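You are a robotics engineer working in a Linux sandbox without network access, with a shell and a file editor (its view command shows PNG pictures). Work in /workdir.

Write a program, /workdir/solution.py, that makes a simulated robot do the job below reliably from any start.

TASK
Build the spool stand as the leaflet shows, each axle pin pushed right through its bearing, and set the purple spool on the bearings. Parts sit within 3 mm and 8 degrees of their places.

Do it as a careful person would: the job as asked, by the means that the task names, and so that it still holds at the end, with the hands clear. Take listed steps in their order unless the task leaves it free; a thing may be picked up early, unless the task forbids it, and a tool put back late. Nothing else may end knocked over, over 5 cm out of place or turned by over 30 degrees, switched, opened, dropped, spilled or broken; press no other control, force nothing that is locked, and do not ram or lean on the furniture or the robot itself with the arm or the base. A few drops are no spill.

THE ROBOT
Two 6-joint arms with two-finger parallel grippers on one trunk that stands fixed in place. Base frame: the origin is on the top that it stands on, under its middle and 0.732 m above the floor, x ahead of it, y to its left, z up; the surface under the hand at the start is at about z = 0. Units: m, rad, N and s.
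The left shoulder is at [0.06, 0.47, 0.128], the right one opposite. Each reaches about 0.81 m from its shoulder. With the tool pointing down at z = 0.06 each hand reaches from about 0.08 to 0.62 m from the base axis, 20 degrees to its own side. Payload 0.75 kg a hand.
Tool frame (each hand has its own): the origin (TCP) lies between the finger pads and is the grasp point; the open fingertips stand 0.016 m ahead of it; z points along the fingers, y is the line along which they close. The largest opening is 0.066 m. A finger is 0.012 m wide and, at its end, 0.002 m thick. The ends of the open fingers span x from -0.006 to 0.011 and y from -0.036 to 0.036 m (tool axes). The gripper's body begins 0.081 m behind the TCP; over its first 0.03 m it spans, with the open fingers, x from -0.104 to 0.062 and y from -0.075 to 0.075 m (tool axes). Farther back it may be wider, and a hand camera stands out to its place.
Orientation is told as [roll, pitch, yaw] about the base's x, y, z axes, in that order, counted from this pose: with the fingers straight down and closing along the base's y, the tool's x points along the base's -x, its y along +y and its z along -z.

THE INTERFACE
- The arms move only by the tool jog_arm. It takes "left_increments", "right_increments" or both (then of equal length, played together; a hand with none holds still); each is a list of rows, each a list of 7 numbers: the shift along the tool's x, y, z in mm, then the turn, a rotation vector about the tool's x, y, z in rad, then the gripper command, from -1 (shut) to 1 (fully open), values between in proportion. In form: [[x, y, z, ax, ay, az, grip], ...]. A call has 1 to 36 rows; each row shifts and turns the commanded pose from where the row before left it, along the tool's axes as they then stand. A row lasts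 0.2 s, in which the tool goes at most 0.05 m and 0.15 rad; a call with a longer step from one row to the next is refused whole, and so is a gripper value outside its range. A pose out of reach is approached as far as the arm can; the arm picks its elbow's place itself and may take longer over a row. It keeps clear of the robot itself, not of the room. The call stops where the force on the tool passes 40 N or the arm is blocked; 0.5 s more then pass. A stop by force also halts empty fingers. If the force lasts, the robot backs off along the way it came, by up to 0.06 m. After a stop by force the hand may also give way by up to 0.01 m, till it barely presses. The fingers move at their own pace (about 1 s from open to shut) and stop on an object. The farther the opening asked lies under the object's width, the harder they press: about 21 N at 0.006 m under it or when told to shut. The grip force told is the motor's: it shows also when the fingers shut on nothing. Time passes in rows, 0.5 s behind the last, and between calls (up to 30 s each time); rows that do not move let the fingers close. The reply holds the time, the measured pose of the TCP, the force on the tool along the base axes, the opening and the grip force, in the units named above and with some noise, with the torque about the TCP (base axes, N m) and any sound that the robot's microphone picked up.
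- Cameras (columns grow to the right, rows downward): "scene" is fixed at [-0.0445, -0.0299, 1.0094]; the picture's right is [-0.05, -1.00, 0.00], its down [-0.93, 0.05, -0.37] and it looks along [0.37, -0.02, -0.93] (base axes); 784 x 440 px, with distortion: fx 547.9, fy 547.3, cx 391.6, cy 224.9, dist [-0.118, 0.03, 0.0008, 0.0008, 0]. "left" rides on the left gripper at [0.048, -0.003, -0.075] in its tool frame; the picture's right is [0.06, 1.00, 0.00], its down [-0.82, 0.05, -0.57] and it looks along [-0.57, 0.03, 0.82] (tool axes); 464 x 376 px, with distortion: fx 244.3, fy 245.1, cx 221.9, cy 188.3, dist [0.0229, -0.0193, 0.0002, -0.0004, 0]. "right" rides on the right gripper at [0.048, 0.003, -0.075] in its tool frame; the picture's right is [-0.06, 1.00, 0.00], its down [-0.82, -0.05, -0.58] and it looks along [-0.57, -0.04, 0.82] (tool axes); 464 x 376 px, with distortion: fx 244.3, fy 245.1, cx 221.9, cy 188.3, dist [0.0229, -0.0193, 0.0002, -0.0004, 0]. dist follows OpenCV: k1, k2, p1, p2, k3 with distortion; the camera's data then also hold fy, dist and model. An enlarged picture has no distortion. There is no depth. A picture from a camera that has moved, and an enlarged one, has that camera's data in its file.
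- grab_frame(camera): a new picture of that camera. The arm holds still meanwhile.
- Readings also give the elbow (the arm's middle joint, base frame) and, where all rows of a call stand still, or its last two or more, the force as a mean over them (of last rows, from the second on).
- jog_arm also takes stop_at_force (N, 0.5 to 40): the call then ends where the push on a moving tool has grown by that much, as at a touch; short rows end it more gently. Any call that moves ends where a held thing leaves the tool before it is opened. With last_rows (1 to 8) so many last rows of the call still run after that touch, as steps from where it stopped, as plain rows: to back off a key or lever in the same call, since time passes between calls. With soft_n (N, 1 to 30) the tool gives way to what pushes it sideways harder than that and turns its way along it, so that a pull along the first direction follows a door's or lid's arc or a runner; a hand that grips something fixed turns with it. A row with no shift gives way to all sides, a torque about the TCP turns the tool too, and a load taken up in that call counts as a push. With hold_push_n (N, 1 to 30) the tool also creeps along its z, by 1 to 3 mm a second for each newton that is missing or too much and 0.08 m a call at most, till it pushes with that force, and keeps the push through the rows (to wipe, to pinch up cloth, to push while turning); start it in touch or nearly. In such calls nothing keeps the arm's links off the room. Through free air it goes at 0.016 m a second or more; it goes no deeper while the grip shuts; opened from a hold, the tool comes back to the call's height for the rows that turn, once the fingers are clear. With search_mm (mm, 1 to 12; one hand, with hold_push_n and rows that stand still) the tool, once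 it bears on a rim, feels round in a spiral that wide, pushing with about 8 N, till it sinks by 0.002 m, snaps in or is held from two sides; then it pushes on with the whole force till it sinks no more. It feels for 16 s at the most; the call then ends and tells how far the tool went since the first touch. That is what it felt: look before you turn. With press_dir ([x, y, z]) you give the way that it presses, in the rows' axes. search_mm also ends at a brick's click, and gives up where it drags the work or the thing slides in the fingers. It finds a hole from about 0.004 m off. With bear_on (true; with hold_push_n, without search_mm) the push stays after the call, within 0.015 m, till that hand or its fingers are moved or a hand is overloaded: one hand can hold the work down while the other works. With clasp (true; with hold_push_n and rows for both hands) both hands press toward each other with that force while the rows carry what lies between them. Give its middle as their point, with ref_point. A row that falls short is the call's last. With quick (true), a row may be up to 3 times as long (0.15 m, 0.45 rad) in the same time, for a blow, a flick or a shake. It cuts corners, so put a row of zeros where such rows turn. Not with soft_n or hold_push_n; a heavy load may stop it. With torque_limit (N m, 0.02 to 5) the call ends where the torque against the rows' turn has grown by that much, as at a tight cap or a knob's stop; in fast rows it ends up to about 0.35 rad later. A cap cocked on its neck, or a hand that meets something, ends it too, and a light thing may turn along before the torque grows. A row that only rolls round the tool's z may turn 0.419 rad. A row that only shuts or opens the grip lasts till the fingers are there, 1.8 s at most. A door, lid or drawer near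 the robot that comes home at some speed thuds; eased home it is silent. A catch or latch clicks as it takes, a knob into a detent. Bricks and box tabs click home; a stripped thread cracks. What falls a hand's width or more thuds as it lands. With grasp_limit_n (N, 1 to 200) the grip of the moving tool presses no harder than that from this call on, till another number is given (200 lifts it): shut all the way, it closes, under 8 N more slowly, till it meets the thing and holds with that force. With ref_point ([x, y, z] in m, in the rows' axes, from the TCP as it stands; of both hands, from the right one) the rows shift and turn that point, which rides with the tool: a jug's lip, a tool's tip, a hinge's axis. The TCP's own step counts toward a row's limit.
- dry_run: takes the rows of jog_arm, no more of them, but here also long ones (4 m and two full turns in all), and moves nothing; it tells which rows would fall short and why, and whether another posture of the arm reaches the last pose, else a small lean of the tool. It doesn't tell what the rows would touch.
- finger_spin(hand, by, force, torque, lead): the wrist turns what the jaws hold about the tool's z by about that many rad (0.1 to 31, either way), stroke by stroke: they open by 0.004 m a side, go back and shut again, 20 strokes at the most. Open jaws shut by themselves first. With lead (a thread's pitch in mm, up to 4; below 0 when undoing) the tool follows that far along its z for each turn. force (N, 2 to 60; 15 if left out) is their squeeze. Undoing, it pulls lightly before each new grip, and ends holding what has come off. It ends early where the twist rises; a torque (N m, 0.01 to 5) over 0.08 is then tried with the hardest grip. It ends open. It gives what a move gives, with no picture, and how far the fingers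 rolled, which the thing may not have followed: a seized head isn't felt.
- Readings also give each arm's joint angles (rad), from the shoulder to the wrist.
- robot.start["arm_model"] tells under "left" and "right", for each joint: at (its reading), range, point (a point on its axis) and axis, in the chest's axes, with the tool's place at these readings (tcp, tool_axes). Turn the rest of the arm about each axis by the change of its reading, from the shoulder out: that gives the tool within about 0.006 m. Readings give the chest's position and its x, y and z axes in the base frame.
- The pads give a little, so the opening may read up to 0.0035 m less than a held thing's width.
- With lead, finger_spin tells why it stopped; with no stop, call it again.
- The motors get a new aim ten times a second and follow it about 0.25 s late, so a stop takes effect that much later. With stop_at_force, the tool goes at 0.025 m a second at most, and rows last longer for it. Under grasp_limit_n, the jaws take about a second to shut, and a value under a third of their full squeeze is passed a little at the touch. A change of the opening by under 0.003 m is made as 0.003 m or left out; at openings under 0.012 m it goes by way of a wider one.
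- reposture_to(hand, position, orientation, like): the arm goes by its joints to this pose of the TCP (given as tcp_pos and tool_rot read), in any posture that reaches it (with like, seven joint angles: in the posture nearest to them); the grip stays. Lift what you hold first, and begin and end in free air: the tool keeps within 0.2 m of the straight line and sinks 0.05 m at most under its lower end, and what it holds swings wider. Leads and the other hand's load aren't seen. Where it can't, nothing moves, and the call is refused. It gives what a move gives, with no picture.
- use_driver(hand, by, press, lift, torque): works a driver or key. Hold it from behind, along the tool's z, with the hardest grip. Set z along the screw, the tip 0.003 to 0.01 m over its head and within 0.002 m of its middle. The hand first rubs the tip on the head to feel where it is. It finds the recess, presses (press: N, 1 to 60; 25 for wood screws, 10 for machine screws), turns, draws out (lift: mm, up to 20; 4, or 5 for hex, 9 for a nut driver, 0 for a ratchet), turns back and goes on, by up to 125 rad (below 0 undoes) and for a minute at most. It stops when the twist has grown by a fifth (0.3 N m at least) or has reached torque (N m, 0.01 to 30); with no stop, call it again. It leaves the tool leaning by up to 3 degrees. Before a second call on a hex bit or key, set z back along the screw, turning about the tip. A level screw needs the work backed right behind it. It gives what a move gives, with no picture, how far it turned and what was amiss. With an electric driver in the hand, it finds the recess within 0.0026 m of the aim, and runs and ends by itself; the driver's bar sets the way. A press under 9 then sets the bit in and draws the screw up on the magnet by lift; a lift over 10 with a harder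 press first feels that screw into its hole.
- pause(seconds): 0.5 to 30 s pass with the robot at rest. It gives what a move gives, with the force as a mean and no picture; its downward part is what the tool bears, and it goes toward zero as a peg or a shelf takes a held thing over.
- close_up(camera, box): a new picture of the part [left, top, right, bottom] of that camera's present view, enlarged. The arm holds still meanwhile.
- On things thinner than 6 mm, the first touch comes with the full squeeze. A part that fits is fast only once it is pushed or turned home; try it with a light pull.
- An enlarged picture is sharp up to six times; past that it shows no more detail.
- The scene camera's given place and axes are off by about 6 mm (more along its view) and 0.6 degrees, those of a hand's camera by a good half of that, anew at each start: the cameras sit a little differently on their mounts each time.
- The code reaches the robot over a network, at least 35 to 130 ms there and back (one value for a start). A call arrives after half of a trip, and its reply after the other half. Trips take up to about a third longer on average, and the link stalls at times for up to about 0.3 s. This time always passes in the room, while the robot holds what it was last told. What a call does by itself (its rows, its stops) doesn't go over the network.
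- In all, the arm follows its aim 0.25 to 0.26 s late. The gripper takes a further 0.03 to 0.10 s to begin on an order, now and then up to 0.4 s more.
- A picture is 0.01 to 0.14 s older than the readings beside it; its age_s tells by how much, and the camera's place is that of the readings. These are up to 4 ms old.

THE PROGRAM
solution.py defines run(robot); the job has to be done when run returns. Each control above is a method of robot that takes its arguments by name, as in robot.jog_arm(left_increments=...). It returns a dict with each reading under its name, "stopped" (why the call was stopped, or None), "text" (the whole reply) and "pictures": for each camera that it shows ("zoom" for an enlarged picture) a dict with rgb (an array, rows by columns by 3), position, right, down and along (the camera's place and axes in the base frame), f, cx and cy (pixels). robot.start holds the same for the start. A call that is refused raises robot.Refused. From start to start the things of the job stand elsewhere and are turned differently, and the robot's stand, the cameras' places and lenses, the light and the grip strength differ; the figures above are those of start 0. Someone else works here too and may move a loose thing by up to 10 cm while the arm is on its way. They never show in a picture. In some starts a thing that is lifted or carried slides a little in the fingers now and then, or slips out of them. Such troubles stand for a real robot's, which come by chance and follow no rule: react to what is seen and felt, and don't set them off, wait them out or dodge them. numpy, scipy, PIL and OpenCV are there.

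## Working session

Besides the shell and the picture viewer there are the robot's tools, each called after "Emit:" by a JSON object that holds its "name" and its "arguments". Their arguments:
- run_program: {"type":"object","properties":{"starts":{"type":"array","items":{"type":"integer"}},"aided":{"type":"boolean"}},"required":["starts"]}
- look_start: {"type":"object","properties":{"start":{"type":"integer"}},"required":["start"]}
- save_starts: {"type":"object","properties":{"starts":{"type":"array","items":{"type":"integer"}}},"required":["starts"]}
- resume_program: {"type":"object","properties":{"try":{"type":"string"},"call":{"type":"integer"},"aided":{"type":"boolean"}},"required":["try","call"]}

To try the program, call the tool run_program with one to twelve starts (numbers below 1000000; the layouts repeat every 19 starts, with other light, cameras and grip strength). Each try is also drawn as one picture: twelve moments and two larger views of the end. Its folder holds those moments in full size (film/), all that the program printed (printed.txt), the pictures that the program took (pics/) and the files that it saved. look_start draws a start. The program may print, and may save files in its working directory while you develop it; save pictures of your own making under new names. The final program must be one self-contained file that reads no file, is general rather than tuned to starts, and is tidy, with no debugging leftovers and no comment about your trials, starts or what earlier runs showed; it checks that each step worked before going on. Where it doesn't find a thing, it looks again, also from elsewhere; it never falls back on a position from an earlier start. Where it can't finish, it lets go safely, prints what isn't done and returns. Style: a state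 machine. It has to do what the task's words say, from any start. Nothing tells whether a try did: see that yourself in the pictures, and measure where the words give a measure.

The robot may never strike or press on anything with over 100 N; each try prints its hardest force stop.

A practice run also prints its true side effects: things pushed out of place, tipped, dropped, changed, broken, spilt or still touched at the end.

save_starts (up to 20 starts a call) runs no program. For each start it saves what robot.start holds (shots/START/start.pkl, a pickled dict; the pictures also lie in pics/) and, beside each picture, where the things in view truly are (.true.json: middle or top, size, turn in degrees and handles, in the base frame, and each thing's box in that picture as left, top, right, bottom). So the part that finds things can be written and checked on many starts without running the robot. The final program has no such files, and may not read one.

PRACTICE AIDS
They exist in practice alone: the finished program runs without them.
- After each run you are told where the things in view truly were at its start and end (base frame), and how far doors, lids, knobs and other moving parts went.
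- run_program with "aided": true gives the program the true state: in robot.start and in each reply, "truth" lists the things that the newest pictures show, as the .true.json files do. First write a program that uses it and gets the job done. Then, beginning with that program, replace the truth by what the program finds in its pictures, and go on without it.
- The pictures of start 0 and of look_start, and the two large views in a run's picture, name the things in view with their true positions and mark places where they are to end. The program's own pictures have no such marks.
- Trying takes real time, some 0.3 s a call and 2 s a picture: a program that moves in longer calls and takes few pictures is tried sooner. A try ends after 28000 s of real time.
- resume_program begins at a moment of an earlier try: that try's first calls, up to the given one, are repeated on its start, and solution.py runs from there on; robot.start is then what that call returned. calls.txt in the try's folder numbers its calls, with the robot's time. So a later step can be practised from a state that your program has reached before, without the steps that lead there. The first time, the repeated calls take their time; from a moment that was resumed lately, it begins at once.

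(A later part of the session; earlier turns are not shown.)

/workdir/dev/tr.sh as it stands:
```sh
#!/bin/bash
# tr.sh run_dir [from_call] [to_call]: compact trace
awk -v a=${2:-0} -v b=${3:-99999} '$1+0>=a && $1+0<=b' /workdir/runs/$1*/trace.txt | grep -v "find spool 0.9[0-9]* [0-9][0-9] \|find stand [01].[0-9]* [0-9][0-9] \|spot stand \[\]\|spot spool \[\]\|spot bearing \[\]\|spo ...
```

```bash
cd /workdir; cat dev/src/a_geom.py dev/src/c_arm.py dev/src/d_hand.py
```

```text
"""Builds the spool stand: four bearings, four axle pins, then the spool on top.

Lengths are in mm and angles in rad. A pose is a 4 x 4 matrix; "a_in_b" takes points of frame a to frame b.
"""
import itertools

import cv2
import numpy as np
from scipy.spatial import cKDTree
from scipy.spatial.transform import Rotation

inv = np.linalg.inv
norm = np.linalg.norm
rad = np.radians


# ---------------------------------------------------------------- geometry

def unit(v):
    return v / (norm(v, axis=-1, keepdims=True) + 1e-12)


def shift(x=0.0, y=0.0, z=0.0):
    pose = np.eye(4)
    pose[:3, 3] = x, y, z
    return pose


def turn(x=0.0, y=0.0, z=0.0):
    pose = np.eye(4)
    pose[:3, :3] = cv2.Rodrigues(np.array([x, y, z], float))[0]
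    return pose


def from_twist(twist):
    """The pose that shifts by the first three numbers and turns by the last three."""
    return shift(*twist[:3]) @ turn(*twist[3:])


def to_twist(pose):
    return np.r_[pose[:3, 3], Rotation.from_matrix(pose[:3, :3]).as_rotvec()]


def pose_of(axes, origin):
    pose = shift(*origin)
    pose[:3, :3] = Rotation.from_matrix(np.transpose(axes)).as_matrix()
    return pose


def apply(pose, points):
    return np.asarray(points, float) @ pose[:3, :3].T + pose[:3, 3]


def gap(pose, target):
    """Shift and turn from a pose to a target, along the world's axes."""
    return np.r_[target[:3, 3] - pose[:3, 3], Rotation.from_matrix(target[:3, :3] @ pose[:3, :3].T).as_rotvec()]


def heading(pose):
    return np.arctan2(pose[1, 0], pose[0, 0])


def wrap(angle, period=2 * np.pi):
    return (angle + period / 2) % period - period / 2


def box(low, high):
    return np.array(list(itertools.product(*zip(low, high))), float)


def ring(radius, y, count=48, phase=0.0):
    """Points of a circle round the y axis."""
    angles = phase + np.arange(count) * 2 * np.pi / count
    return np.c_[radius * np.cos(angles), np.full(count, y), radius * np.sin(angles)]


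def cylinder(radius, low, high):
    return np.vstack([ring(radius, low), ring(radius, high)])


def box_distance(points, low, high):
    """How far points lie outside a box; negative inside it."""
    beyond = np.maximum(np.subtract(low, points), np.subtract(points, high))
    return norm(np.maximum(beyond, 0), axis=-1) + np.minimum(beyond.max(-1), 0)


def levelled(pose):
    """The pose without its tilt."""
    return shift(*pose[:3, 3]) @ turn(z=heading(pose))


DOWN = turn(y=np.pi)


def posture(facing, lean=0):
    """A hand over its fingertips: its camera faces that way (degrees), and its body leans by that much the same way."""
    return turn(z=rad(facing)) @ turn(y=rad(lean)) @ DOWN


# ---------------------------------------------------------------- arms

JOINTS = [0, 1, 3, 4, 5, 6]
OPEN = 66.0
ROW_SHIFT, ROW_TURN = 40.0, 0.135
SAG_PER_TORQUE = np.array([0, -3.2, -1.5, -17.0, -8.0, 0]) * 1e-3
FRICTION = np.array([2.5, 12.0, 7.5, 3.5, 4.5, 4.0]) * 1e-3
FRICTION_PER_TORQUE = np.array([0, 1.2, 0, 0, 0, 0]) * 1e-3
LEAST_STEP = np.array([3.0, 4.0, 4.0, 3.5, 4.0, 4.0]) * 1e-3


class Trouble(Exception):
    """A step did not come off."""


class Chain:
    """The kinematics of one arm."""

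    def __init__(self, start, name):
        model = start["arm_model"][name]
        chest = np.array(start["chest position"])
        self.zero = np.array(model["at"])[JOINTS]
        self.points = (np.array(model["point"])[JOINTS] + chest) * 1e3
        self.axes = unit(np.array(model["axis"])[JOINTS])
        self.limits = np.array(model["range"])[JOINTS]
        self.tool = pose_of(model["tool_axes"], (np.array(model["tcp"]) + chest) * 1e3)

    def forward(self, q):
        """The tool's pose, its Jacobian and a point on each joint's axis."""
        pose, axes, points = np.eye(4), np.empty((6, 3)), np.empty((6, 3))
        for i in range(6):
            axes[i], points[i] = pose[:3, :3] @ self.axes[i], apply(pose, self.points[i])
            link = turn(*self.axes[i] * (q[i] - self.zero[i]))
            link[:3, 3] = self.points[i] - link[:3, :3] @ self.points[i]
            pose = pose @ link
        pose = pose @ self.tool
        return pose, np.vstack([np.cross(axes, pose[:3, 3] - points).T, axes.T]), points

    def inverse(self, target, q):
        """Joint angles near q that give the pose, or None."""
        scale = np.array([1e-3, 1e-3, 1e-3, 1, 1, 1])
        for _ in range(40):
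            pose, jacobian, _ = self.forward(q)
            error, jacobian = gap(pose, target) * scale, jacobian * scale[:, None]
            if np.abs(error).max() < 1e-5:
                return q
            step = np.linalg.solve(jacobian.T @ jacobian + 1e-6 * np.eye(6), jacobian.T @ error)
            q = q + step * min(1, 0.3 / np.abs(step).max())
        return None

    def allows(self, q, margin):
        """Whether the joints keep a margin from their ends, and the elbow from being straight."""
        return q is not None and q[2] > 0.3 + margin and bool(
            np.all(q > self.limits[:, 0] + margin) and np.all(q < self.limits[:, 1] - margin))

    def torques(self, q, load=0.0):
        """Roughly what gravity puts on each joint, in N m."""
        pose, jacobian, points = self.forward(q)
        masses = ((2, (points[1] + points[2]) / 2, 1.0), (3, (points[2] + points[3]) / 2, 0.8),
                  (6, apply(pose, [0, 0, -110]), 0.9), (6, pose[:3, 3], load))
        torques = np.zeros(6)
        for count, centre, mass in masses:
            moments = np.cross(centre - points[:count], [0, 0, -9.81e-3 * mass])
            torques[:count] += (jacobian[3:, :count].T * moments).sum(1)
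        return torques


class Drive:
    """Moves one arm so that its readings come to rest where asked, in spite of sag and friction."""

    def __init__(self, robot, name):
        self.robot, self.name = robot, name
        self.chain, self.body = Chain(robot.start, name), Chain(robot.start, name)
        self.shoulder = self.chain.points[1]
        self.body.tool = self.body.tool @ FINGERTIP
        self.read(robot.start)
        self.command = self.chain.forward(self.q)[0]
        self.opening = OPEN
        self.load = 0.0
        self.learnt = {1: np.zeros(6), -1: np.zeros(6)}
        self.synced = False

    def read(self, reply):
        pose = shift(*np.array(reply[self.name + "_tcp_pos"]) * 1e3)
        pose[:3, :3] = Rotation.from_euler("xyz", reply[self.name + "_tool_rot"]).as_matrix() @ DOWN[:3, :3]
        angles = np.array(reply[self.name + "_joint angles"])[JOINTS]
        exact = self.chain.inverse(pose, angles)
        self.q = angles if exact is None else exact
        self.width = reply[self.name + "_width"] * 1e3
        self.force = np.array(reply[self.name + "_wrist_force"])

    def lead(self, q, ways):
        """How far the command has to lie from q for joints that go the given ways (-1, 0 or 1)."""
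        torques = self.chain.torques(q, self.load)
        middle = SAG_PER_TORQUE * torques + (self.learnt[1] + self.learnt[-1]) / 2
        half = FRICTION + FRICTION_PER_TORQUE * np.abs(torques) + (self.learnt[1] - self.learnt[-1]) / 2
        return middle + ways * half

    def rows_to(self, pose):
        twist = to_twist(inv(self.command) @ pose)
        count = int(max(norm(twist[:3]) / 48, norm(twist[3:]) / 0.147)) + 1
        start, rows = self.command, []
        for i in range(1, count + 1):
            command = start @ from_twist(twist * i / count)
            rows.append([*map(float, to_twist(inv(self.command) @ command)), float(self.opening / OPEN * 2 - 1)])
            self.command = command
        return rows

    def play(self, rows, **manner):
        for i in range(0, len(rows), 36):
            reply = self.robot.jog_arm(**{self.name + "_increments": rows[i:i + 36]}, **manner)
            self.read(reply)
            if reply["stopped"] or "out of reach" in reply["text"]:
                self.command, self.synced = self.chain.forward(self.q)[0], False
                raise Trouble(f"the {self.name} hand stopped: {reply['stopped'] or 'out of reach'}")

    def follow(self, path, opening=None, free=True):
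        """Goes through joint angles, one row each. In free air it learns from where it comes to rest."""
        self.opening = self.opening if opening is None else opening
        rows, start, last, ways = [], self.q, self.q, np.zeros(6)
        for q in path:
            moving = np.abs(q - last) > 1e-3
            ways = np.where(moving, np.sign(q - last), ways)
            last = np.where(moving, q, last)
            rows += self.rows_to(self.chain.forward(q + self.lead(q, ways))[0])
        rows += self.rows_to(self.command) + self.rows_to(self.chain.forward(path[-1] + self.lead(path[-1], 0))[0])
        self.play(rows)
        if free and not self.synced:
            self.reposture(path[-1])
        elif free:
            error = np.clip(path[-1] - self.q, -0.012, 0.012)
            for way in (1, -1):
                self.learnt[way] += 0.3 * error * (ways == way) * (np.abs(path[-1] - start) > 0.6 * LEAST_STEP)

    def reposture(self, q):
        """Goes to joint angles by the joints, which also tells the commanded pose anew."""
        pose = self.chain.forward(q + self.lead(q, 0))[0]
        angles = Rotation.from_matrix(pose[:3, :3] @ DOWN[:3, :3].T).as_euler("xyz")
        self.read(self.robot.reposture_to(hand=self.name, position=(pose[:3, 3] / 1e3).tolist(),
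                                          orientation=angles.tolist(), like=np.insert(q, 2, 0).tolist()))
        self.command, self.synced = pose, True

    def grip(self, opening):
        self.opening = opening
        self.play(self.rows_to(self.command))

    def bear_down(self, force):
        """Presses straight down, and keeps that up till the hand is next moved."""
        self.play(self.rows_to(self.command) * 10, hold_push_n=force, bear_on=True, press_dir=(-self.command[2, :3]).tolist())
        self.synced = False

    def tip(self, q=None):
        """Where the fingertips truly are, as far as that is known."""
        return self.body.forward(self.q if q is None else q)[0]

    def solve(self, target, margin):
        """Joint angles that put the fingertips at a pose, or None."""
        x, y, _ = target[:3, 3] - self.shoulder
        q = np.array([np.arctan2(y, x) * self.chain.axes[0, 2], 0.3, 1.3, 0, 1.5, 0])
        pose, jacobian, _ = self.body.forward(q)
        q[5] = heading(inv(pose) @ target) * (jacobian[3:, 5] @ pose[:3, 2])
        q = self.body.inverse(target, q)
        return wrap(q) if q is not None and self.chain.allows(wrap(q), margin) else None

    def line(self, q, target, step=ROW_SHIFT):
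        """Joint angles that take the fingertips from those of q straight to a pose, or None."""
        start, path = self.tip(q), []
        way = gap(start, target)
        count = int(max(norm(way[:3]) / step, norm(way[3:]) / ROW_TURN)) + 1
        for part in np.arange(1, count + 1) / count:
            pose = turn(*way[3:] * part) @ start
            pose[:3, 3] = start[:3, 3] + way[:3] * part
            q = self.body.inverse(pose, q)
            if not self.chain.allows(q, 0.0):
                return None
            path.append(q)
        return path

    def swing(self, q, target):
        """Joint angles that go evenly from q to others."""
        poses = [self.tip(between) for between in np.linspace(q, target, 9)]
        steps = np.array([gap(a, b) for a, b in zip(poses, poses[1:])])
        count = int(8 * max(norm(steps[:, :3], axis=1).max() / ROW_SHIFT, norm(steps[:, 3:], axis=1).max() / ROW_TURN)) + 1
        return list(np.linspace(q, target, count + 1))

    def go(self, target, step=ROW_SHIFT, opening=None, free=True):
        path = self.line(self.q, target, step)
        if path is None:
            raise Trouble(f"the {self.name} hand cannot reach {target[:3, 3].round()}")
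        self.follow(path, opening, free)

    def settle(self, target, slack, point=(0, 0, 0), axes=np.eye(3), tries=6):
        """Nudges till a point that rides with the fingertips is within slack of its place, along the given axes."""
        for _ in range(tries + 1):
            tip = self.tip()
            lever = np.cross(np.eye(3), tip[:3, :3] @ np.array(point, float)).T
            weights = np.block([[axes.T, axes.T @ lever], [np.zeros((3, 3)), np.eye(3)]])
            weights /= np.r_[slack, [rad(1.5)] * 3][:, None]
            error = weights @ gap(tip, target)
            if np.abs(error).max() < 1 or _ == tries or not self.nudge(error, weights):
                return np.abs(error).max() < 1.5

    def nudge(self, error, weights):
        """One small step against a weighted error, by those joints alone that can make it in spite of stiction."""
        jacobian = weights @ self.body.forward(self.q)[1]
        best = (error @ error, None)
        for chosen in itertools.product((False, True), repeat=6):
            chosen, step = np.array(chosen), np.zeros(6)
            if not chosen.any():
                continue
            step[chosen] = np.linalg.lstsq(jacobian[:, chosen], error, rcond=None)[0]
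            step[chosen] = np.sign(step[chosen]) * np.maximum(np.abs(step), LEAST_STEP)[chosen]
            cost = ((error - jacobian @ step) ** 2).sum() + ((jacobian * 0.4 * LEAST_STEP * chosen) ** 2).sum()
            if cost < best[0]:
                best = (cost, step)
        if best[1] is not None:
            self.follow([self.q + best[1]])
        return best[1] is not None



# ---------------------------------------------------------------- hands and their cameras

OFFSET_SIGMAS = np.array([0.014, 0.010, 0.010, 0.04, 0.025, 0.04])


class Hand(Drive):
    """An arm with its camera. It learns how far its joints are from their readings by looking at the stand."""

    def __init__(self, robot, name):
        super().__init__(robot, name)
        self.side = np.sign(self.shoulder[1])
        self.camera = Camera(robot, name)
        self.mount = inv(self.chain.forward(self.q)[0]) @ self.camera.first.pose
        self.tip_in_camera = inv(self.mount) @ FINGERTIP
        self.thing, self.held = None, None
        self.state, self.covariance = np.zeros(9), np.zeros((9, 9))

    def forget_offsets(self):
        self.state[:6], self.body.zero = 0, self.chain.zero
        self.covariance = np.diag(np.r_[OFFSET_SIGMAS, 0, 0, 0] ** 2)

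    def expect_stand(self, pose, distance, angle):
        """Takes the stand to be at a pose, give or take that much."""
        self.state[6:] = pose[0, 3], pose[1, 3], heading(pose)
        self.covariance[6:], self.covariance[:, 6:] = 0, 0
        self.covariance[6:, 6:] = np.diag(np.square([distance, distance, angle]))

    @property
    def stand(self):
        x, y, angle = self.state[6:]
        return shift(x, y, BOARD_Z) @ turn(z=angle)

    def learn(self, look, fit):
        """One Kalman step on the joints' offsets and the stand's place, from a fit of the stand."""
        def seen(state):
            self.state, self.body.zero = state, self.chain.zero - state[:6]
            look.camera = self.tip(look.q) @ inv(self.tip_in_camera)
            return to_twist(inv(fit.pose) @ inv(look.camera) @ self.stand)

        prior = state = self.state
        lever = np.eye(6)
        lever[:3, 3:] = np.cross(np.eye(3), -apply(inv(fit.pose), self.tip_in_camera[:3, 3])).T
        noise = fit.covariance + lever @ np.diag(np.square([0.7] * 3 + [rad(0.3)] * 3)) @ lever.T
        for _ in range(2):
            miss = seen(state)
            jacobian = np.transpose([(seen(state + step) - miss) / 1e-4 for step in np.eye(9) * 1e-4])
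            gain = self.covariance @ jacobian.T @ inv(jacobian @ self.covariance @ jacobian.T + noise)
            state = prior - gain @ (miss + jacobian @ (prior - state))
        seen(state)
        self.covariance = (np.eye(9) - gain @ jacobian) @ self.covariance
        fit.place = look.camera @ fit.pose

    def look(self):
        view = self.camera.picture()
        q = self.chain.inverse(view.pose @ inv(self.mount), self.q)
        self.q = self.q if q is None else q
        look = Look(view, self.tip() @ inv(self.tip_in_camera),
                    [apply(self.tip_in_camera, solid) for solid in hand_solids(self.width)])
        look.q = self.q
        return look

    def enlarge(self, look, shape, place, margin):
        """Adds to a look an enlarged picture of a thing."""
        look.views.append(self.camera.enlarged(np.vstack(shape.placed(inv(look.camera) @ place)), margin))

    def find_fingers(self, views):
        """Measures where the fingertips are in the camera's frame, from the pictures that show them best."""
        shape, expected = fingers(self.width), inv(self.mount) @ FINGERTIP
        sigmas, reaches = [6, 6, 6, 0.01, 0.01, 0.01], [5, 4, 3, 2.1, 1, 1]
        fit = max((track([view], shape, slide(view, shape, expected, 12), sigmas, reaches, expected=expected)
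                   for view in views), key=lambda fit: fit.support)
        if fit.support > 0.7:
            self.tip_in_camera = track(views, shape, fit.pose, sigmas, [1, 1], expected=expected).pose
        return fit.support > 0.7

    def take(self, thing, held):
        """Notes what the fingers hold, and its pose in their frame."""
        self.thing, self.held = thing, held
        self.load = 0.3 if thing and thing.shape is SPOOL else 0.0

    def load_solids(self):
        return self.thing.shape.placed(self.tip() @ self.held) if self.thing else []
```

```bash
cd /workdir; cat dev/src/b_vision.py dev/src/b_wshapes.py
```

```text
# ---------------------------------------------------------------- pictures

def ramp(x, low, high):
    return np.clip((x - low) / (high - low), 0, 1)


COLOURS = {
    "teal": lambda r, g, b: ramp(g - r, 0.16, 0.32) * ramp(b - g, 0.35, 0.2),
    "yellow": lambda r, g, b: ramp(g - b, 0.14, 0.4) * ramp(g - r, 0.2, 0.08) * ramp(g - r, -0.55, -0.4),
    "purple": lambda r, g, b: ramp(b - g, 0.25, 0.45) * ramp(r - g, -0.05, 0.1),
    "red": lambda r, g, b: ramp(r - g, 0.3, 0.6) * ramp(r - b, 0.15, 0.4),
    "dark": lambda r, g, b: 5.6 - (r + g + b) / 3,
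}


class View:
    """A picture with its camera."""

    def __init__(self, picture):
        self.rgb = np.asarray(picture["rgb"])
        self.height, self.width = self.rgb.shape[:2]
        self.focal = np.array([picture["f"], picture.get("fy", picture["f"])])
        self.centre = np.array([picture["cx"], picture["cy"]])
        self.dist = np.array(picture.get("dist", np.zeros(5)), float)
        self.pose = pose_of([picture["right"], picture["down"], picture["along"]], np.array(picture["position"]) * 1e3)
        self.tone = cv2.GaussianBlur(np.sqrt(self.rgb.astype(np.float32) + 4), (0, 0), 0.7)
        self.logs = np.log(cv2.GaussianBlur(self.rgb.astype(np.float32), (0, 0), 1.0) + 12)
        self.maps = {}

    def colour(self, name):
        """How much each pixel is of a colour, from 0 to 1."""
        if name not in self.maps:
            self.maps[name] = COLOURS[name](*np.moveaxis(self.logs, 2, 0)).astype(np.float32)
        return self.maps[name]

    def project(self, points):
        k1, k2, p1, p2 = self.dist[:4]
        x, y = (points[:, :2] / np.maximum(points[:, 2:], 3)).T
        r = np.minimum(x * x + y * y, 2)
        gain = 1 + k1 * r + k2 * r * r
        return np.c_[x * gain + 2 * p1 * x * y + p2 * (r + 2 * x * x),
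                     y * gain + 2 * p2 * x * y + p1 * (r + 2 * y * y)] * self.focal + self.centre

    def rays(self, pixels):
        matrix = np.array([[self.focal[0], 0, self.centre[0]], [0, self.focal[1], self.centre[1]], [0, 0, 1]])
        flat = cv2.undistortPoints(np.array(pixels, float).reshape(-1, 1, 2), matrix, self.dist)[:, 0]
        return np.c_[flat, np.ones(len(flat))]

    def on_level(self, pixels, camera, z):
        """Where the rays of these pixels meet the level z, for a camera at that pose."""
        rays = self.rays(pixels) @ camera[:3, :3].T
        return camera[:3, 3] + rays * ((z - camera[2, 3]) / np.minimum(rays[:, 2:], -1e-3))

    def shows(self, pixels, border=3):
        return np.all((pixels > border) & (pixels < np.array([self.width, self.height]) - 1 - border), axis=1)

    def mask(self, solids, grow=0):
        """The pixels covered by convex solids, each given by its corners in the camera's frame."""
        mask = np.zeros((self.height, self.width), np.uint8)
        for corners in solids:
            if corners[:, 2].max() > 3:
                pixels = np.clip(self.project(corners), -2e4, 2e4)
                cv2.fillConvexPoly(mask, cv2.convexHull(np.rint(pixels * 8).astype(np.int32)), 1, cv2.LINE_8, 3)
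        if grow:
            size = 2 * abs(grow) + 1
            mask = (cv2.dilate if grow > 0 else cv2.erode)(mask, cv2.getStructuringElement(cv2.MORPH_ELLIPSE, (size, size)))
        return mask > 0

    def at(self, image, pixels):
        columns, rows = np.rint(pixels).astype(int).T
        return image[np.clip(rows, 0, self.height - 1), np.clip(columns, 0, self.width - 1)]

    def patches(self, colour, hidden, join):
        """A mask for each patch of a colour; bits that lie within join pixels of each other count as one."""
        mask = (self.colour(colour) > 0.5) & ~hidden
        count, labels = cv2.connectedComponents(cv2.dilate(mask.astype(np.uint8), np.ones((join, join))))
        sizes = np.bincount(labels[mask], minlength=count)
        return [mask & (labels == i) for i in np.argsort(-sizes)[:40] if sizes[i] >= 12]

    def across(self, image, pixels, normals, reach):
        """The image's values along each normal, averaged a little along the edge."""
        line = pixels[:, None] + np.arange(-reach, reach + 1)[:, None] * normals[:, None]
        along = np.c_[-normals[:, 1], normals[:, 0]][:, None]
        return np.mean([cv2.remap(image, (line + k * along).astype(np.float32), None, cv2.INTER_LINEAR,
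                                  borderMode=cv2.BORDER_REPLICATE) for k in (-2, -1, 0, 1, 2)], axis=0)

    def seek_edges(self, pixels, normals, outer, colour, reach):
        """Along each normal: how far off the likeliest edge is, and how clear it is."""
        tone = self.across(self.tone, pixels, normals, reach + 2)
        slope = norm(tone[:, 2:] - tone[:, :-2], axis=2)
        before, middle, after = slope[:, :-2], slope[:, 1:-1], slope[:, 2:]
        share = self.across(self.colour(colour), pixels, normals, reach + 3)
        inside, outside = share[:, :-6], share[:, 6:]
        fitting = np.where(outer[:, None], ramp(inside - outside, 0.08, 0.4), ramp(np.maximum(inside, outside), 0.3, 0.6))
        offsets = np.arange(-reach, reach + 1)
        clear = fitting * ramp(middle, 0.12, 1.0) * (middle >= before) * (middle > after)
        score = clear * np.sqrt(middle) * np.exp(-(offsets / (0.8 * reach)) ** 2)
        best = (np.arange(len(pixels)), score.argmax(1))
        fine = 0.5 * (before[best] - after[best]) / np.minimum(before[best] - 2 * middle[best] + after[best], -1e-6)
        return offsets[best[1]] + np.clip(fine, -0.5, 0.5), clear[best]


class Camera:
    """One of the robot's cameras."""

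    def __init__(self, robot, name):
        self.robot, self.name = robot, name
        self.first = View(robot.start["pictures"][name])

    def picture(self):
        return View(self.robot.grab_frame(camera=self.name)["pictures"][self.name])

    def enlarged(self, points, margin):
        """An enlarged picture of some points of the camera's frame, with a margin in mm round them."""
        pixels, size = self.first.project(points), np.array([self.first.width, self.first.height])
        room = margin * self.first.focal[0] / max(points[:, 2].mean(), 20)
        low, high = np.maximum(pixels.min(0) - room, 0), np.minimum(pixels.max(0) + room, size)
        half = size / 2 * np.clip(((high - low) / size).max(), 1 / 6, 1)
        middle = np.clip((low + high) / 2, half, size - half)
        frame = np.rint(np.r_[middle - half, middle + half]).astype(int).tolist()
        return View(self.robot.close_up(camera=self.name, box=frame)["pictures"]["zoom"])


def middle_of(mask):
    moments = cv2.moments(mask.view(np.uint8), True)
    return np.array([moments["m10"], moments["m01"]]) / max(moments["m00"], 1)


def rim_of(view, corners, pose, spacing=4.0):
    """Points along a convex solid's outline: in its own frame, in the picture, and their outward normals there."""
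    pixels = view.project(apply(pose, corners))
    first = cv2.convexHull(pixels.astype(np.float32), returnPoints=False)[:, 0]
    second = np.roll(first, -1)
    lengths = np.minimum(norm(pixels[second] - pixels[first], axis=1), 900)
    ends = np.cumsum(lengths)
    marks = np.arange(spacing / 2, ends[-1], spacing)
    side = np.searchsorted(ends, marks)
    part = ((ends[side] - marks) / lengths[side])[:, None]
    points = corners[first[side]] * part + corners[second[side]] * (1 - part)
    way = unit(pixels[second[side]] - pixels[first[side]])
    return points, view.project(apply(pose, points)), np.c_[way[:, 1], -way[:, 0]]


class Shape:
    """A thing of one colour, made of convex solids; its outline is what the camera follows.

    rests are the poses in which it can lie on a level, and usable picks the outline's points that count.
    guises are the ways it may look: as it is, or with a part of it hidden in a fixture.
    """

    def __init__(self, colour, solids, rests=(), usable=None):
        self.colour, self.solids, self.rests, self.usable = colour, solids, rests, usable
        self.guises = [self]

    def placed(self, pose):
        return [apply(pose, corners) for corners in self.solids]

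    def distance(self, points):
        """How far points of its own frame lie from the thing, taken as a cylinder."""
        corners = np.vstack(self.solids)
        radius = norm(corners[:, ::2], axis=1).max()
        return box_distance(np.c_[norm(points[:, ::2], axis=1), points[:, 1]],
                            [-radius, corners[:, 1].min()], [radius, corners[:, 1].max()])

    def parts(self, eye):
        """The solids that show the colour to that eye, and those of another colour that stand in front of them."""
        return self.solids, []

    def region(self, view, pose):
        shown, covered = (view.mask([apply(pose, c) for c in solids]) for solids in self.parts(inv(pose)[:3, 3]))
        return shown & ~covered

    def outline(self, view, pose):
        """Points of the outline in the thing's frame, with outward normals in the picture."""
        solids, covers = self.parts(inv(pose)[:3, 3])
        placed, points, normals = [apply(pose, corners) for corners in solids + covers], [], []
        for i, corners in enumerate(solids + covers):
            own, pixels, out = rim_of(view, corners, pose)
            beside = view.at(view.mask(placed[:i] + placed[i + 1:]), pixels + 2 * out)
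            keep, sign = (~beside, 1) if i < len(solids) else (beside, -1)
            points.append(own[keep])
            normals.append(sign * out[keep])
        points, normals = np.vstack(points), np.vstack(normals)
        keep = self.usable(points) if self.usable else np.ones(len(points), bool)
        return points[keep], normals[keep], np.ones(keep.sum(), bool)

    edges = outline


class Fit:
    """Where a thing is in a camera's frame, and how well the picture bears that out."""

    def __init__(self, pose, support=0.0, count=0, covariance=None):
        self.pose, self.support, self.count, self.covariance = pose, support, count, covariance


def track(views, shape, pose, sigmas, reaches, blockers=(), expected=None):
    """Fits a shape's pose to the edges in pictures taken from one place.

    sigmas tell how far the pose may stray from the expected one, along and about the thing's own axes;
    reaches are the search widths of the rounds, in mm; blockers are solids that may hide the thing.
    """
    expected = pose if expected is None else expected
    blocked = [view.mask(blockers, 3 + int(view.focal[0] / 300)) for view in views]
    prior = 1 / np.r_[sigmas, 0.4]
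    nudges = [from_twist(twist) for twist in np.diag([1e-2] * 3 + [1e-4] * 3)]
    swell, fit = 0.0, Fit(pose)
    for reach_mm in reaches:
        found = []
        for view, hidden in zip(views, blocked):
            points, normals, outer = (shape.outline if reach_mm > 2 else shape.edges)(view, pose)
            pixels = view.project(apply(pose, points))
            keep = view.shows(pixels) & ~view.at(hidden, pixels) & (apply(pose, points)[:, 2] > 20)
            if keep.sum() < 5:
                continue
            points, normals, outer, pixels = points[keep], normals[keep], outer[keep], pixels[keep]
            scale = view.focal[0] / np.median(apply(pose, points)[:, 2])
            reach = int(np.clip(reach_mm * scale, 3, 60))
            offsets, clear = view.seek_edges(pixels, normals, outer, shape.colour, reach)
            edges = pixels + offsets[:, None] * normals
            clear = clear * view.shows(edges) * ~view.at(hidden, edges)
            found.append((view, points, normals, outer, edges, clear, max(0.45, reach / 8), max(1.2, 0.35 * scale)))
        if not found:
            return Fit(pose)

        def misses(trial):
            return np.concatenate([((f[0].project(apply(trial, f[1])) - f[4]) * f[2]).sum(1) for f in found])

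        outer, clear = (np.concatenate([f[k] for f in found]) for k in (3, 5))
        noise, allowed = (np.concatenate([np.full(len(f[1]), f[k]) for f in found]) for k in (6, 7))
        for widening in (4, 2, 1):
            miss = misses(pose)
            jacobian = np.c_[np.transpose([misses(pose @ n) - miss for n in nudges]) / ([1e-2] * 3 + [1e-4] * 3), outer]
            miss = miss + swell * outer
            weight = clear / (1 + (miss / (noise * widening)) ** 2) / (3 * noise) ** 2
            information = (jacobian.T * weight) @ jacobian + np.diag(prior ** 2)
            strayed = np.r_[to_twist(inv(expected) @ pose), swell]
            step = -np.linalg.solve(information, jacobian.T @ (weight * miss) + prior ** 2 * strayed)
            pose, swell = pose @ from_twist(step[:6]), swell + step[6]
        agrees = (np.abs(misses(pose) + swell * outer) < allowed) & (clear > 0.05)
        fit = Fit(pose, agrees[outer].mean() if outer.any() else 0.0, int(agrees.sum()), inv(information)[:6, :6])
    return fit


def slide(view, shape, pose, reach, blockers=()):
    """Shifts a pose across the line of sight, by up to reach, to where the shape covers its colour best."""
    pixels = int(min(reach * view.focal[0] / pose[2, 3], 200))
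    small = max(1, pixels // 20)
    region = shape.region(view, pose)
    stencil = 2.0 * region - cv2.dilate(region.view(np.uint8), np.ones((5 + 4 * small,) * 2))
    evidence = (2 * view.colour(shape.colour) - 1) * ~view.mask(blockers, 2)
    stencil, evidence = (cv2.resize(a.astype(np.float32), None, fx=1 / small, fy=1 / small, interpolation=cv2.INTER_AREA)
                         for a in (stencil, evidence))
    score = cv2.matchTemplate(np.pad(evidence, pixels // small), stencil, cv2.TM_CCORR)
    moved = (np.array(cv2.minMaxLoc(score)[3]) - pixels // small) * small
    return shift(*moved / view.focal * pose[2, 3]) @ pose



def resting(pose, across, up, tilt, spin):
    """Sigmas along and about a thing's own axes, from those along and about the level's."""
    share = pose[:3, :3].T ** 2
    return np.sqrt(np.r_[share @ np.square([across, across, up]), share @ np.square([tilt, tilt, spin])])


class Look:
    """Pictures from one place, with the camera's pose in the world and the solids that block its view."""

    def __init__(self, view, camera, blockers=()):
        self.view, self.views, self.camera, self.blockers = view, [view], camera, list(blockers)

    def blocked_by(self, solids):
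        return self.blockers + [apply(inv(self.camera), corners) for corners in solids]

    def find(self, shape, place, sigmas, reaches, sweep=0, hidden_by=()):
        """Fits a shape that is expected at a place of the world, after a sweep over that many mm round it."""
        expected, blockers = inv(self.camera) @ place, self.blocked_by(hidden_by)
        first = slide(self.view, shape, expected, sweep, blockers) if sweep else expected
        fit = track(self.views, shape, first, sigmas, reaches, blockers, expected)
        fit.place = self.camera @ fit.pose
        return fit

    def spot(self, shape, level, least=0.5):
        """The places of all things of a shape, the best match first; level gives the ground's height at a point, or None."""
        view, hidden, found = self.view, self.view.mask(self.blockers, 3), []
        for patch in view.patches(shape.colour, hidden, 5):
            matches = [self.match(guise, rest, patch, hidden, level) for guise in shape.guises for rest in guise.rests]
            found.append(max(matches, key=lambda match: match[0]))
        return [place for overlap, place in sorted(found, key=lambda match: -match[0]) if overlap > least]

    def match(self, shape, rest, patch, hidden, level):
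        """Lays a shape, resting in a given way, over a patch; tells how well the two overlap, and where it is then."""
        view, middle = self.view, middle_of(patch)
        ground = level(view.on_level([middle], self.camera, rest[2, 3])[0])
        if ground is None:
            return 0.0, None
        height = ground + rest[2, 3]
        aim = view.on_level([middle], self.camera, height)[0]
        place = shift(aim[0], aim[1], ground) @ rest
        for _ in range(3):
            region = shape.region(view, inv(self.camera) @ place) & ~hidden
            if not 0.2 < np.count_nonzero(region) / np.count_nonzero(patch) < 5:
                return 0.0, None
            place = shift(*aim - view.on_level([middle_of(region)], self.camera, height)[0]) @ place
        in_sight = view.shows(view.project(apply(inv(self.camera), place[None, :3, 3])))[0]
        return in_sight * np.count_nonzero(region & patch) / np.count_nonzero(region | patch), place

    def sees(self, points, hidden_by=(), border=3):
        """Which of some points of the world the first picture shows, and their pixels."""
        points = apply(inv(self.camera), points)
        pixels = self.view.project(points)
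        seen = self.view.shows(pixels, border) & (points[:, 2] > 0.7 * norm(points[:, :2], axis=1))
        return seen & ~self.view.at(self.view.mask(self.blocked_by(hidden_by), 4), pixels), pixels

    def tiles(self, camera, points):
        """Enlarged looks that between them show those of the points that are in sight, the first points first."""
        points = points[self.sees(points)[0]]
        while len(points):
            tile = Look(camera.enlarged(apply(inv(self.camera), points[:1]), 80), self.camera, self.blockers)
            yield tile
            points = points[1:][~tile.sees(points[1:], border=15)[0]]

    def top_view(self, points, hidden_by=()):
        """The brightness, as a logarithm, at a grid of points of the world; nan where they are not seen."""
        seen, pixels = self.sees(points.reshape(-1, 3), hidden_by)
        return np.where(seen, self.view.at(self.view.logs.mean(2), pixels), np.nan).reshape(points.shape[:2])


def grid(half_x, half_y, step):
    """Points of a level sheet round the origin, as rows by columns by 3."""
    x, y = np.meshgrid(*(np.arange(-(half // step), half // step + 1) * step for half in (half_x, half_y)), indexing="ij")
    return np.stack([x, y, 0 * x], axis=2).astype(float)


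def inside(points, half_x, half_y):
    return (np.abs(points[..., 0]) <= half_x) & (np.abs(points[..., 1]) <= half_y)


def correlate(evidence, stencil):
    """At each point of a grid, the evidence under a stencil as a share of the stencil's positive weight."""
    stencil = stencil.astype(np.float32) / stencil[stencil > 0].sum()
    return cv2.filter2D(np.nan_to_num(evidence).astype(np.float32), -1, stencil.astype(np.float32), borderType=cv2.BORDER_CONSTANT)


def best_place(score, points):
    """The best score on a grid of points, and that point."""
    return score.max(), points.reshape(-1, 3)[score.argmax()]

# ---------------------------------------------------------------- the things

BOARD_Z = 9.0
FINGERTIP = shift(2.5, 0, 16)

RAIL_Y, RAIL_HALF, SLOT_HALF, RAIL_END, RAIL_TOP = 23.5, 7.97, 3.8, 55.0, 25.7
PLATE_X, PLATE_Y, PLATE_TOP = 62.0, 48.0, 4.19
AXLE_X, AXLE_Z = 36.0, 17.9
WALL_Y = RAIL_Y + RAIL_HALF


def finger(width, side, length=70.0):
    """One finger's wedge, in the frame between the fingertips."""
    return np.array([[x, side * (width / 2 + y), -back] for back in (0, length)
                     for x in (5.04 + 0.188 * back, -5.04 - 0.36 * back) for y in (0.097 * back, 1.68 + 0.444 * back)])


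def fingers(width):
    return Shape("dark", [finger(width, 1), finger(width, -1)],
                 usable=lambda p: p[:, 2] > np.where(p[:, 0] > 0, -30, -44))


def hand_solids(width):
    """What of a hand its own camera sees: the fingers and their carriers."""
    return [finger(width, side) for side in (1, -1)] + [
        box([-30, side * (width / 2 + 7), -80], [20, side * (width / 2 + 90), -55]) for side in (1, -1)]


def hand_points(width):
    """Points all over a hand: fingers, rail, camera, side block, motor and wrist."""
    wedges = [finger(width, side, length)[4:] for side in (1, -1) for length in (0, 10, 20, 35, 50, 70)]
    blocks = [([-20, -76, -110], [20, 76, -86]), ([20, -8, -104], [58, 8, -85]), ([-120, -21, -150], [-70, 21, -106]),
              ([-70, -18, -145], [10, 18, -110]), ([-40, -40, -235], [36, 40, -145])]
    return np.vstack(wedges + [list(itertools.product(*(np.linspace(a, b, int((b - a) / 22) + 2) for a, b in zip(*block))))
                               for block in blocks])


class Stand(Shape):
    """The teal base: origin under its middle, x along the rails."""

    def __init__(self):
        round_edge = [(1.5 - 1.5 * np.cos(a), z + 1.5 * np.sin(a * way))
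                      for z, way in ((1.5, -1), (PLATE_TOP - 1.5, 1)) for a in np.linspace(0, np.pi / 2, 4)]
        solids = [np.array([[sx * (PLATE_X - inset), sy * (PLATE_Y - inset), z]
                            for inset, z in round_edge for sx in (-1, 1) for sy in (-1, 1)])]
        self.lines, self.blocks = [], []
        for rail in (-RAIL_Y, RAIL_Y):
            solids.append(box([-RAIL_END, rail - SLOT_HALF, 2], [RAIL_END, rail + SLOT_HALF, 18.9]))
            for side in (-1, 1):
                out, brim, slot = (rail + side * y for y in (RAIL_HALF, SLOT_HALF + 1.5, SLOT_HALF))
                profile = [(out, PLATE_TOP), (out, RAIL_TOP), (brim, RAIL_TOP), (slot, RAIL_TOP - 1.5)]
                solids.append(np.array([[x, y, z] for x in (-RAIL_END, RAIL_END) for y, z in profile + [(slot, 2)]]))
                self.blocks.append((min(out, slot), max(out, slot)))
                self.lines += [((-RAIL_END, y, z), (RAIL_END, y, z), 40) for y, z in profile]
                self.lines += [((x, out, PLATE_TOP), (x, out, RAIL_TOP), 8) for x in (-RAIL_END, RAIL_END)]
                self.lines += [((x, out, RAIL_TOP), (x, brim, RAIL_TOP), 2) for x in (-RAIL_END, RAIL_END)]
            self.lines += [((x, rail - RAIL_HALF, PLATE_TOP), (x, rail + RAIL_HALF, PLATE_TOP), 6) for x in (-RAIL_END, RAIL_END)]
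        super().__init__("teal", solids, [turn(z=rad(a)) for a in range(-90, 90, 15)])

    def distance(self, points):
        return np.minimum(box_distance(points, [-PLATE_X, -PLATE_Y, 0], [PLATE_X, PLATE_Y, PLATE_TOP]),
                          box_distance(points, [-RAIL_END, -WALL_Y, 0], [RAIL_END, WALL_Y, AXLE_Z + BEARING_RADIUS]))

    def behind_wall(self, points, eye):
        hidden, way = np.zeros(len(points), bool), eye - points
        for low, high in self.blocks:
            ends = (np.array([[-RAIL_END + 0.2, low + 0.2, 0], [RAIL_END - 0.2, high - 0.2, RAIL_TOP - 0.8]])[:, None] - points) / way
            hidden |= np.maximum(ends.min(0).max(1), 0) < ends.max(0).min(1)
        return hidden

    def edges(self, view, pose):
        eye = inv(pose)[:3, 3] + 1e-6
        points = [np.linspace(a, b, 2 * count + 1)[1::2] for a, b, count in self.lines]
        tangents = [np.tile(np.subtract(b, a), (count, 1)) for a, b, count in self.lines]
        for side, x in itertools.product((-1, 1), (-AXLE_X, AXLE_X)):
            if side * eye[1] > WALL_Y + 10:
                points.append(ring(5.13, side * WALL_Y, 20) + [x, 0, AXLE_Z])
                tangents.append(ring(1, 0, 20, np.pi / 2))
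        points, tangents = np.vstack(points), unit(np.vstack(tangents))
        pixels = view.project(apply(pose, points))
        way = unit(view.project(apply(pose, points + 0.1 * tangents)) - pixels)
        keep = ~self.behind_wall(points, eye) & view.at(view.mask(self.placed(pose), -2), pixels)
        inner = points[keep], np.c_[way[:, 1], -way[:, 0]][keep], np.zeros(keep.sum(), bool)
        return tuple(np.concatenate(pair) for pair in zip(self.outline(view, pose), inner))


STAND = Stand()

# A pin's origin is where its shaft leaves the head, and the shaft runs along +y.
HEAD_LENGTH, HEAD_WIDTH, SHAFT_LENGTH = 14.25, 15.15, 16.75
HEAD = np.vstack([ring((HEAD_WIDTH / 2 - 0.93 * (1 - np.cos(a))) / np.cos(np.pi / 8), y + way * 0.93 * np.sin(a), 8, np.pi / 8)
                  for y, way in ((0.93 - HEAD_LENGTH, -1), (-0.93, 1)) for a in np.linspace(0, np.pi / 2, 4)])
SHAFT = np.vstack([ring(3.97, -1), ring(3.97, SHAFT_LENGTH - 1.95), ring(2.6, SHAFT_LENGTH)])
PIN = Shape("yellow", [HEAD, SHAFT], [shift(z=HEAD_WIDTH / 2) @ turn(z=rad(a)) for a in range(0, 360, 15)]
            + [shift(z=HEAD_LENGTH) @ turn(z=rad(a)) @ turn(x=np.pi / 2) for a in (0, 22)])


class PinHead(Shape):
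    """The head of a pin that is in its hole; the edges of its top flat tell how it is turned."""

    def __init__(self):
        super().__init__("yellow", [HEAD], usable=lambda p: (p[:, 1] < -1) | (np.abs(p[:, 0]) > 4.5))

    def edges(self, view, pose):
        corners = ring(HEAD_WIDTH / 2 / np.cos(np.pi / 8), 0, 8, np.pi / 8)
        corners = corners[corners @ unit(inv(pose)[:3, 3] * [1, 0, 1]) > 5]
        points = np.array([corner - [0, y, 0] for corner in corners for y in np.linspace(2, HEAD_LENGTH - 2, 15)])
        way = unit(view.project(apply(pose, points + [0, 0.1, 0])) - view.project(apply(pose, points)))
        inner = points, np.c_[way[:, 1], -way[:, 0]], np.zeros(len(points), bool)
        return tuple(np.concatenate(pair) for pair in zip(self.outline(view, pose), inner))


PIN_HEAD = PinHead()

# The origin of a bearing and of the spool is its middle, and its axis is y.
BEARING_RADIUS, BEARING_WIDTH = 11.0, 7.0
SPOOL_RADIUS, SPOOL_WIDTH, FLANGE, WINDING_RADIUS = 70.0, 50.0, 3.0, 58.0
SPOOL_Z = AXLE_Z + np.sqrt((SPOOL_RADIUS + BEARING_RADIUS) ** 2 - AXLE_X ** 2)


class Bearing(Shape):
    """Known by the red seal on the face that is turned to the camera."""

    def __init__(self, racked=False):
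        upright = [shift(z=BEARING_RADIUS) @ turn(z=rad(a)) for a in range(-90, 90, 15)]
        flat = [] if racked else [shift(z=BEARING_WIDTH / 2) @ turn(x=np.pi / 2)]
        super().__init__("red", [cylinder(BEARING_RADIUS, -BEARING_WIDTH / 2, BEARING_WIDTH / 2)], upright + flat)
        self.racked = racked
        self.guises += [] if racked else [Bearing(racked=True)]

    def parts(self, eye):
        face = np.copysign(BEARING_WIDTH / 2, eye[1])
        rack = box([-12, face, -12], [12, face, -5])
        return [ring(9.3, face)], [ring(6.0, face)] + [rack] * self.racked


class Spool(Shape):
    """Known by the purple winding, part of which the nearer flange hides."""

    def __init__(self):
        super().__init__("purple", [cylinder(SPOOL_RADIUS, -SPOOL_WIDTH / 2, SPOOL_WIDTH / 2)],
                         [shift(z=SPOOL_RADIUS) @ turn(z=rad(a)) for a in range(-90, 90, 10)])

    def parts(self, eye):
        inner, side = SPOOL_WIDTH / 2 - FLANGE, np.sign(eye[1])
        flange = cylinder(SPOOL_RADIUS, side * inner, side * SPOOL_WIDTH / 2)
        return [cylinder(WINDING_RADIUS, -inner, inner)], [flange] if abs(eye[1]) > inner else []


BEARING, SPOOL = Bearing(), Spool()


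BOARD_X, BOARD_Y = 145.0, 350.0
CHOCK_X, CHOCK_HALF, CHOCK_Y, CHOCK_TOP = 33.5, 4.5, 35.0, 6.0


def find_board(look):
    """The light kit board on the darker table: how clearly it shows, and the pose of its top."""
    points, sheet, found = grid(500, 700, 4) + [350, 0, BOARD_Z], grid(400, 400, 4), []
    light = look.top_view(points)
    edges = np.nan_to_num(light - np.nanmedian(light)).astype(np.float32)
    edges = np.clip(cv2.GaussianBlur(edges, (0, 0), 0.7) - cv2.GaussianBlur(edges, (0, 0), 3), -0.15, 0.15) / 0.15
    for angle in rad(np.arange(-45, 46)):
        own = apply(turn(z=-angle), sheet)
        rims = [inside(own, BOARD_X + more, BOARD_Y + more) * 1.0 for more in (-10, 0, 10)]
        score, point = best_place(correlate(edges, 2 * rims[1] - rims[0] - rims[2]), points)
        found.append((score / 2, shift(*point) @ turn(z=angle)))
    return max(found, key=lambda item: item[0])


def darkness(light):
    """1 where a top view of the board shows something dark, 0 on the bare board, nan where it shows nothing."""
    return ramp(np.nanpercentile(light, 70) - light, 0.35, 0.65)


def find_chocks(dark, points):
    """The middle between the two dark chocks, from the darkness at a 2 mm grid of points along the board's axes."""
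    sheet = grid(CHOCK_X + 14, CHOCK_Y + 10, 2)
    sheet[..., 0] = np.abs(sheet[..., 0]) - CHOCK_X
    bars, around = inside(sheet, CHOCK_HALF, CHOCK_Y), inside(sheet, CHOCK_HALF + 8, CHOCK_Y + 8)
    return best_place(correlate(1.5 * dark - 0.5, bars) - 1.4 * correlate(dark, around & ~bars), points)


def shows_seated_bearing(look, stand, seat):
    """Whether there is steel where a seated bearing's top would be, and the teal stand all round it."""
    view, pose = look.views[-1], inv(look.camera) @ stand
    body = BEARING.solids[0]
    grow = int(1.5 * view.focal[0] / (pose @ seat)[2, 3]) + 1
    free = ~view.mask(look.blockers, grow)
    top = view.mask([apply(pose @ seat, body[body[:, 2] > 7])], -grow // 2) & free
    around = view.mask(STAND.placed(pose), -grow) & free & view.mask([apply(pose @ seat, body)], 6 * grow)
    around &= ~view.mask([apply(pose @ seat, body)], 2 * grow)
    teal = view.colour("teal")
    shares = teal[top].sum() / max(top.sum(), 1), teal[around].sum() / max(around.sum(), 1)
    look.shares = shares
    return top.any() and shares[0] < 0.4 and shares[1] > 0.85
```

```bash
cd /workdir; ls runs | tail -12; dev/tr.sh 018_start0 95 175 | head -120; cat dev/ck.py dev/pc.py dev/ov.py
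```

```text
013_start5
014_start5
015_start5
015_start9
016_start0
016_start11
016_start5
016_start9
017_start0
017_start9
018_start0
018_start9
96 find stand 0.99 322 at [324.6 30.7 8.6 0.3 0.3 1.3] moved [0.5 -0.3 -0.4 0.3 0.3 -0.2]
98 settle True [-0.8 0.1 -0.3 -0.1 0.4 0.1] q [0.94 0.62 1.19 0.05 1.33 0.98]
99 go [-0 0.1 0.4 -0.1 -0 0 ] w 6.7 [-0.7 0.2 -1.5]
100 grip 20 -> 19.8
101 CHECK_BEARING left t 171.9
102 find stand 0.99 370 at [324.8 30.5 8.9 0.2 -0 1.5] moved [0.2 0 -0.1 0.2 -0 0.1]
103 shows_seated_bearing True [0.01 1 ]
104 SEARCH left t 
107 spot bearing [(401, 208, 12, 'up')]
108 LOCATE left t 
111 spot bearing [(387, 224, 13, 'up')]
111 find bearing 0.92 143 at [387 222 14.9 90.4 -0.2 -0.4] moved [0.2 2.4 1.9 0.4 -0.4 -0.1]
112 LOCATE left t 
115 spot bearing [(388, 223, 12, 'up')]
115 find bearing 0.97 168 at [388.1 220.9 15.5 90.6 -2.9 -2.7] moved [-0.2 3 2.1 0.6 -3.6 0.1]
115 GRASP left t 
123 settle False [-2.7 3 -7.6 0.5 0.7 0.7] q [0.96 0.21 2.29 -1.45 0.65 2.25]
123 !! Trouble('the fingers did not get down to the part')
123 RECOVER left t 201.5
124 go [1 -0.7 2.2 0.1 -0.5 -0.1] w 36.0 [-1.2 0.9 2.1]
124 SURVEY left t 203.2
127 LOCATE left t 
130 spot bearing [(389, 228, 12, 'up')]
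130 find bearing 0.93 149 at [388.8 225.7 15.5 90.4 -0.7 -0.7] moved [-0.3 3 2.6 0.4 -0.9 0 ]
130 GRASP left t 
138 settle False [-3.4 4 -7.7 0.5 1.2 0.2] q [0.96 0.21 2.3 -1.46 0.66 2.27]
138 !! Trouble('the fingers did not get down to the part')
138 RECOVER left t 228.7
139 go [1.7 -1.4 3.9 -0.1 -0.8 -0.4] w 36.0 [-1.6 2.3 3.9]
139 SURVEY left t 230.4
142 LOCATE left t 
145 spot bearing [(391, 229, 12, 'up')]
145 find bearing 0.92 154 at [390.6 225.9 15.9 90.4 -1.4 -1.2] moved [-0.4 3.4 2.9 0.4 -1.7 0.1]
145 GRASP left t 
153 settle False [-3.4 3.2 -7.4 0.6 1.1 0.5] q [0.95 0.21 2.3 -1.47 0.65 2.27]
153 !! Trouble('the fingers did not get down to the part')
153 RECOVER left t 256.3
154 go [2.5 -1.9 7.4 -0.1 -1 -0.7] w 36.0 [1.3 -1.8 6 ]
154 SURVEY left t 258.0
157 LOCATE left t 
160 spot bearing [(403, 231, 20, -15)]
160 find bearing 0.83 139 at [403 232.1 20 0.4 -0.1 -11.3] moved [-0.4 0.8 -0 0.4 -0 3.7]
161 LOCATE left t 
164 spot bearing [(404, 232, 12, 'up')]
164 find bearing 0.88 146 at [403.2 229.5 15.8 90.3 -2.8 -2.5] moved [-0.8 3.3 2.5 0.4 -3.4 0.2]
165 LOCATE left t 
168 spot bearing [(402, 233, 12, 'up')]
168 find bearing 0.95 158 at [402.1 229.6 16 90.4 -0.4 -0.5] moved [-0.4 3.5 3.2 0.4 -0.6 -0 ]
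168 GRASP left t 
# offline restore of a checkpoint: from ck import *; g,job=ck('015_start9',308)
import sys;sys.path.insert(0,'/workdir/dev')
from ld import *
import io
def ck(run,call):
    g=source();name,b=pickle.load(open(f'/workdir/runs/{run}/ck.pkl','rb'))[call];job=g['Job'].__new__(g['Job'])
    class U(pickle.Unpickler):
        def persistent_load(s,p): return {'robot':lambda:None,'none':lambda:None,'method':lambda:getattr(job,p[1]),'refused':lambda:Exception,'g':lambda:g[p[1]]}[p[0]]()
    job.__dict__.update(U(io.BytesIO(b)).load())
    return g,job
# pc.py run start cols width call...  -> sheet of the pictures of those calls
import sys;sys.path.insert(0,'dev')
from ld import *
st,log,P=load(sys.argv[1],sys.argv[2]);cs=[int(a) for a in sys.argv[5:]];Q=[p for c in cs for p in P if p['call']==c]
sheet([rgb(p)['rgb'] for p in Q],'/tmp/a.png',int(sys.argv[3]),int(sys.argv[4]) or None,[f"c{p['call']} {p['camera']}" for p in Q])
# ov.py run start cols width call... : overlay the fitted outlines on the pictures of those calls
import sys;sys.path.insert(0,'dev')
from ld import *
g=source();globals().update({k:v for k,v in g.items() if k[0]!='_'})
st,log,P=load(sys.argv[1],sys.argv[2]);F=pickle.load(open(rundir(sys.argv[1],sys.argv[2])+'/fits.pkl','rb'))
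SH=dict(stand=STAND,pin=PIN,head=PIN_HEAD,bearing=BEARING,spool=SPOOL);ims=[];cs=[int(a) for a in sys.argv[5:]]
for c in cs:
    p=[p for p in P if p['call']==c][0];v=View(rgb(p));im=v.rgb.copy();seen=set()
    for n,name,pose,cam,bl in F:
        if n==c and name not in seen:
            seen.add(name)
            for u in v.project(apply(pose,SH[name].edges(v,pose)[0])): cv2.circle(im,tuple(np.rint(u).astype(int).tolist()),0,(255,0,0),-1)
    ims.append(im)
sheet(ims,'/tmp/a.png',int(sys.argv[3]),int(sys.argv[4]) or None,cs)
```

```bash
cd /workdir; dev/tr.sh 018_start0 60 95 | cut -c1-150| grep -v "find stand" | head -60; ls runs/018_start0 | head; python3 dev/pc.py 018 0 3 460 107 110 111 114 115 160
```

```text
60 grip 0 -> 6.7
61 go [0.1 0.6 0.6 0 -0.1 -0.1] w 6.7 [7.6 -6.2 1.4]
61 SEAT_BEARING left t 107.0
62 !! Trouble('the left hand stopped: stopped in row 5 (left hand): the held thing left the tool; the commanded pose is now the measured one')
62 RECOVER left t 109.0
63 grip 14 -> 14.1
64 go [-1.4 1.7 -7.9 0.9 0.9 -0.2] w 14.1 [-5.5 5.8 -4.7]
64 SURVEY left t 111.7
68 LOCATE left t 
71 spot bearing [(387, 276, 20, 0)]
71 find bearing 0.69 106 at [387.6 277 19 0.4 0 0.9] moved [0.1 1 -1 0.4 0 0.9]
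71 GRASP left t 
73 settle True [0.6 -0.6 0.5 -0.1 -0.2 0.1] q [0.53 0.24 1.92 0.06 0.98 0.56]
74 grip 0 -> 6.7
75 go [1.1 -0.6 0.8 -0.1 -0 -0.1] w 6.7 [-6.4 3.5 -3.6]
75 SEAT_BEARING left t 132.7
81 settle True [-0.4 0.3 0.8 -0.1 0.1 0.1] q [1.11 0.63 1.18 0.05 1.34 1.15]
82 go [0.3 0.4 0.8 -0.1 0 0.1] w 6.7 [-0.3 2 -3.4]
83 grip 20 -> 19.8
84 CHECK_BEARING left t 145.9
86 shows_seated_bearing True [0.02 1 ]
87 LOCATE left t 
90 spot bearing [(387, 324, 20, 0)]
90 find bearing 0.7 107 at [386.8 325 19 0.5 -0 1 ] moved [0 1 -1 0.5 -0 1 ]
90 GRASP left t 
92 settle True [-0.6 -0.2 0.4 0.1 -0.1 -0.1] q [0.41 0.19 2 0.06 0.95 0.45]
93 grip 0 -> 6.7
94 go [-0.4 -0.2 0.9 -0.2 0 0 ] w 6.7 [6 -2.8 -1.2]
94 SEAT_BEARING left t 161.3
calls.txt
ck.pkl
film
film.png
fits.pkl
pics
printed.txt
rec.pkl
solution.py
trace.txt
```

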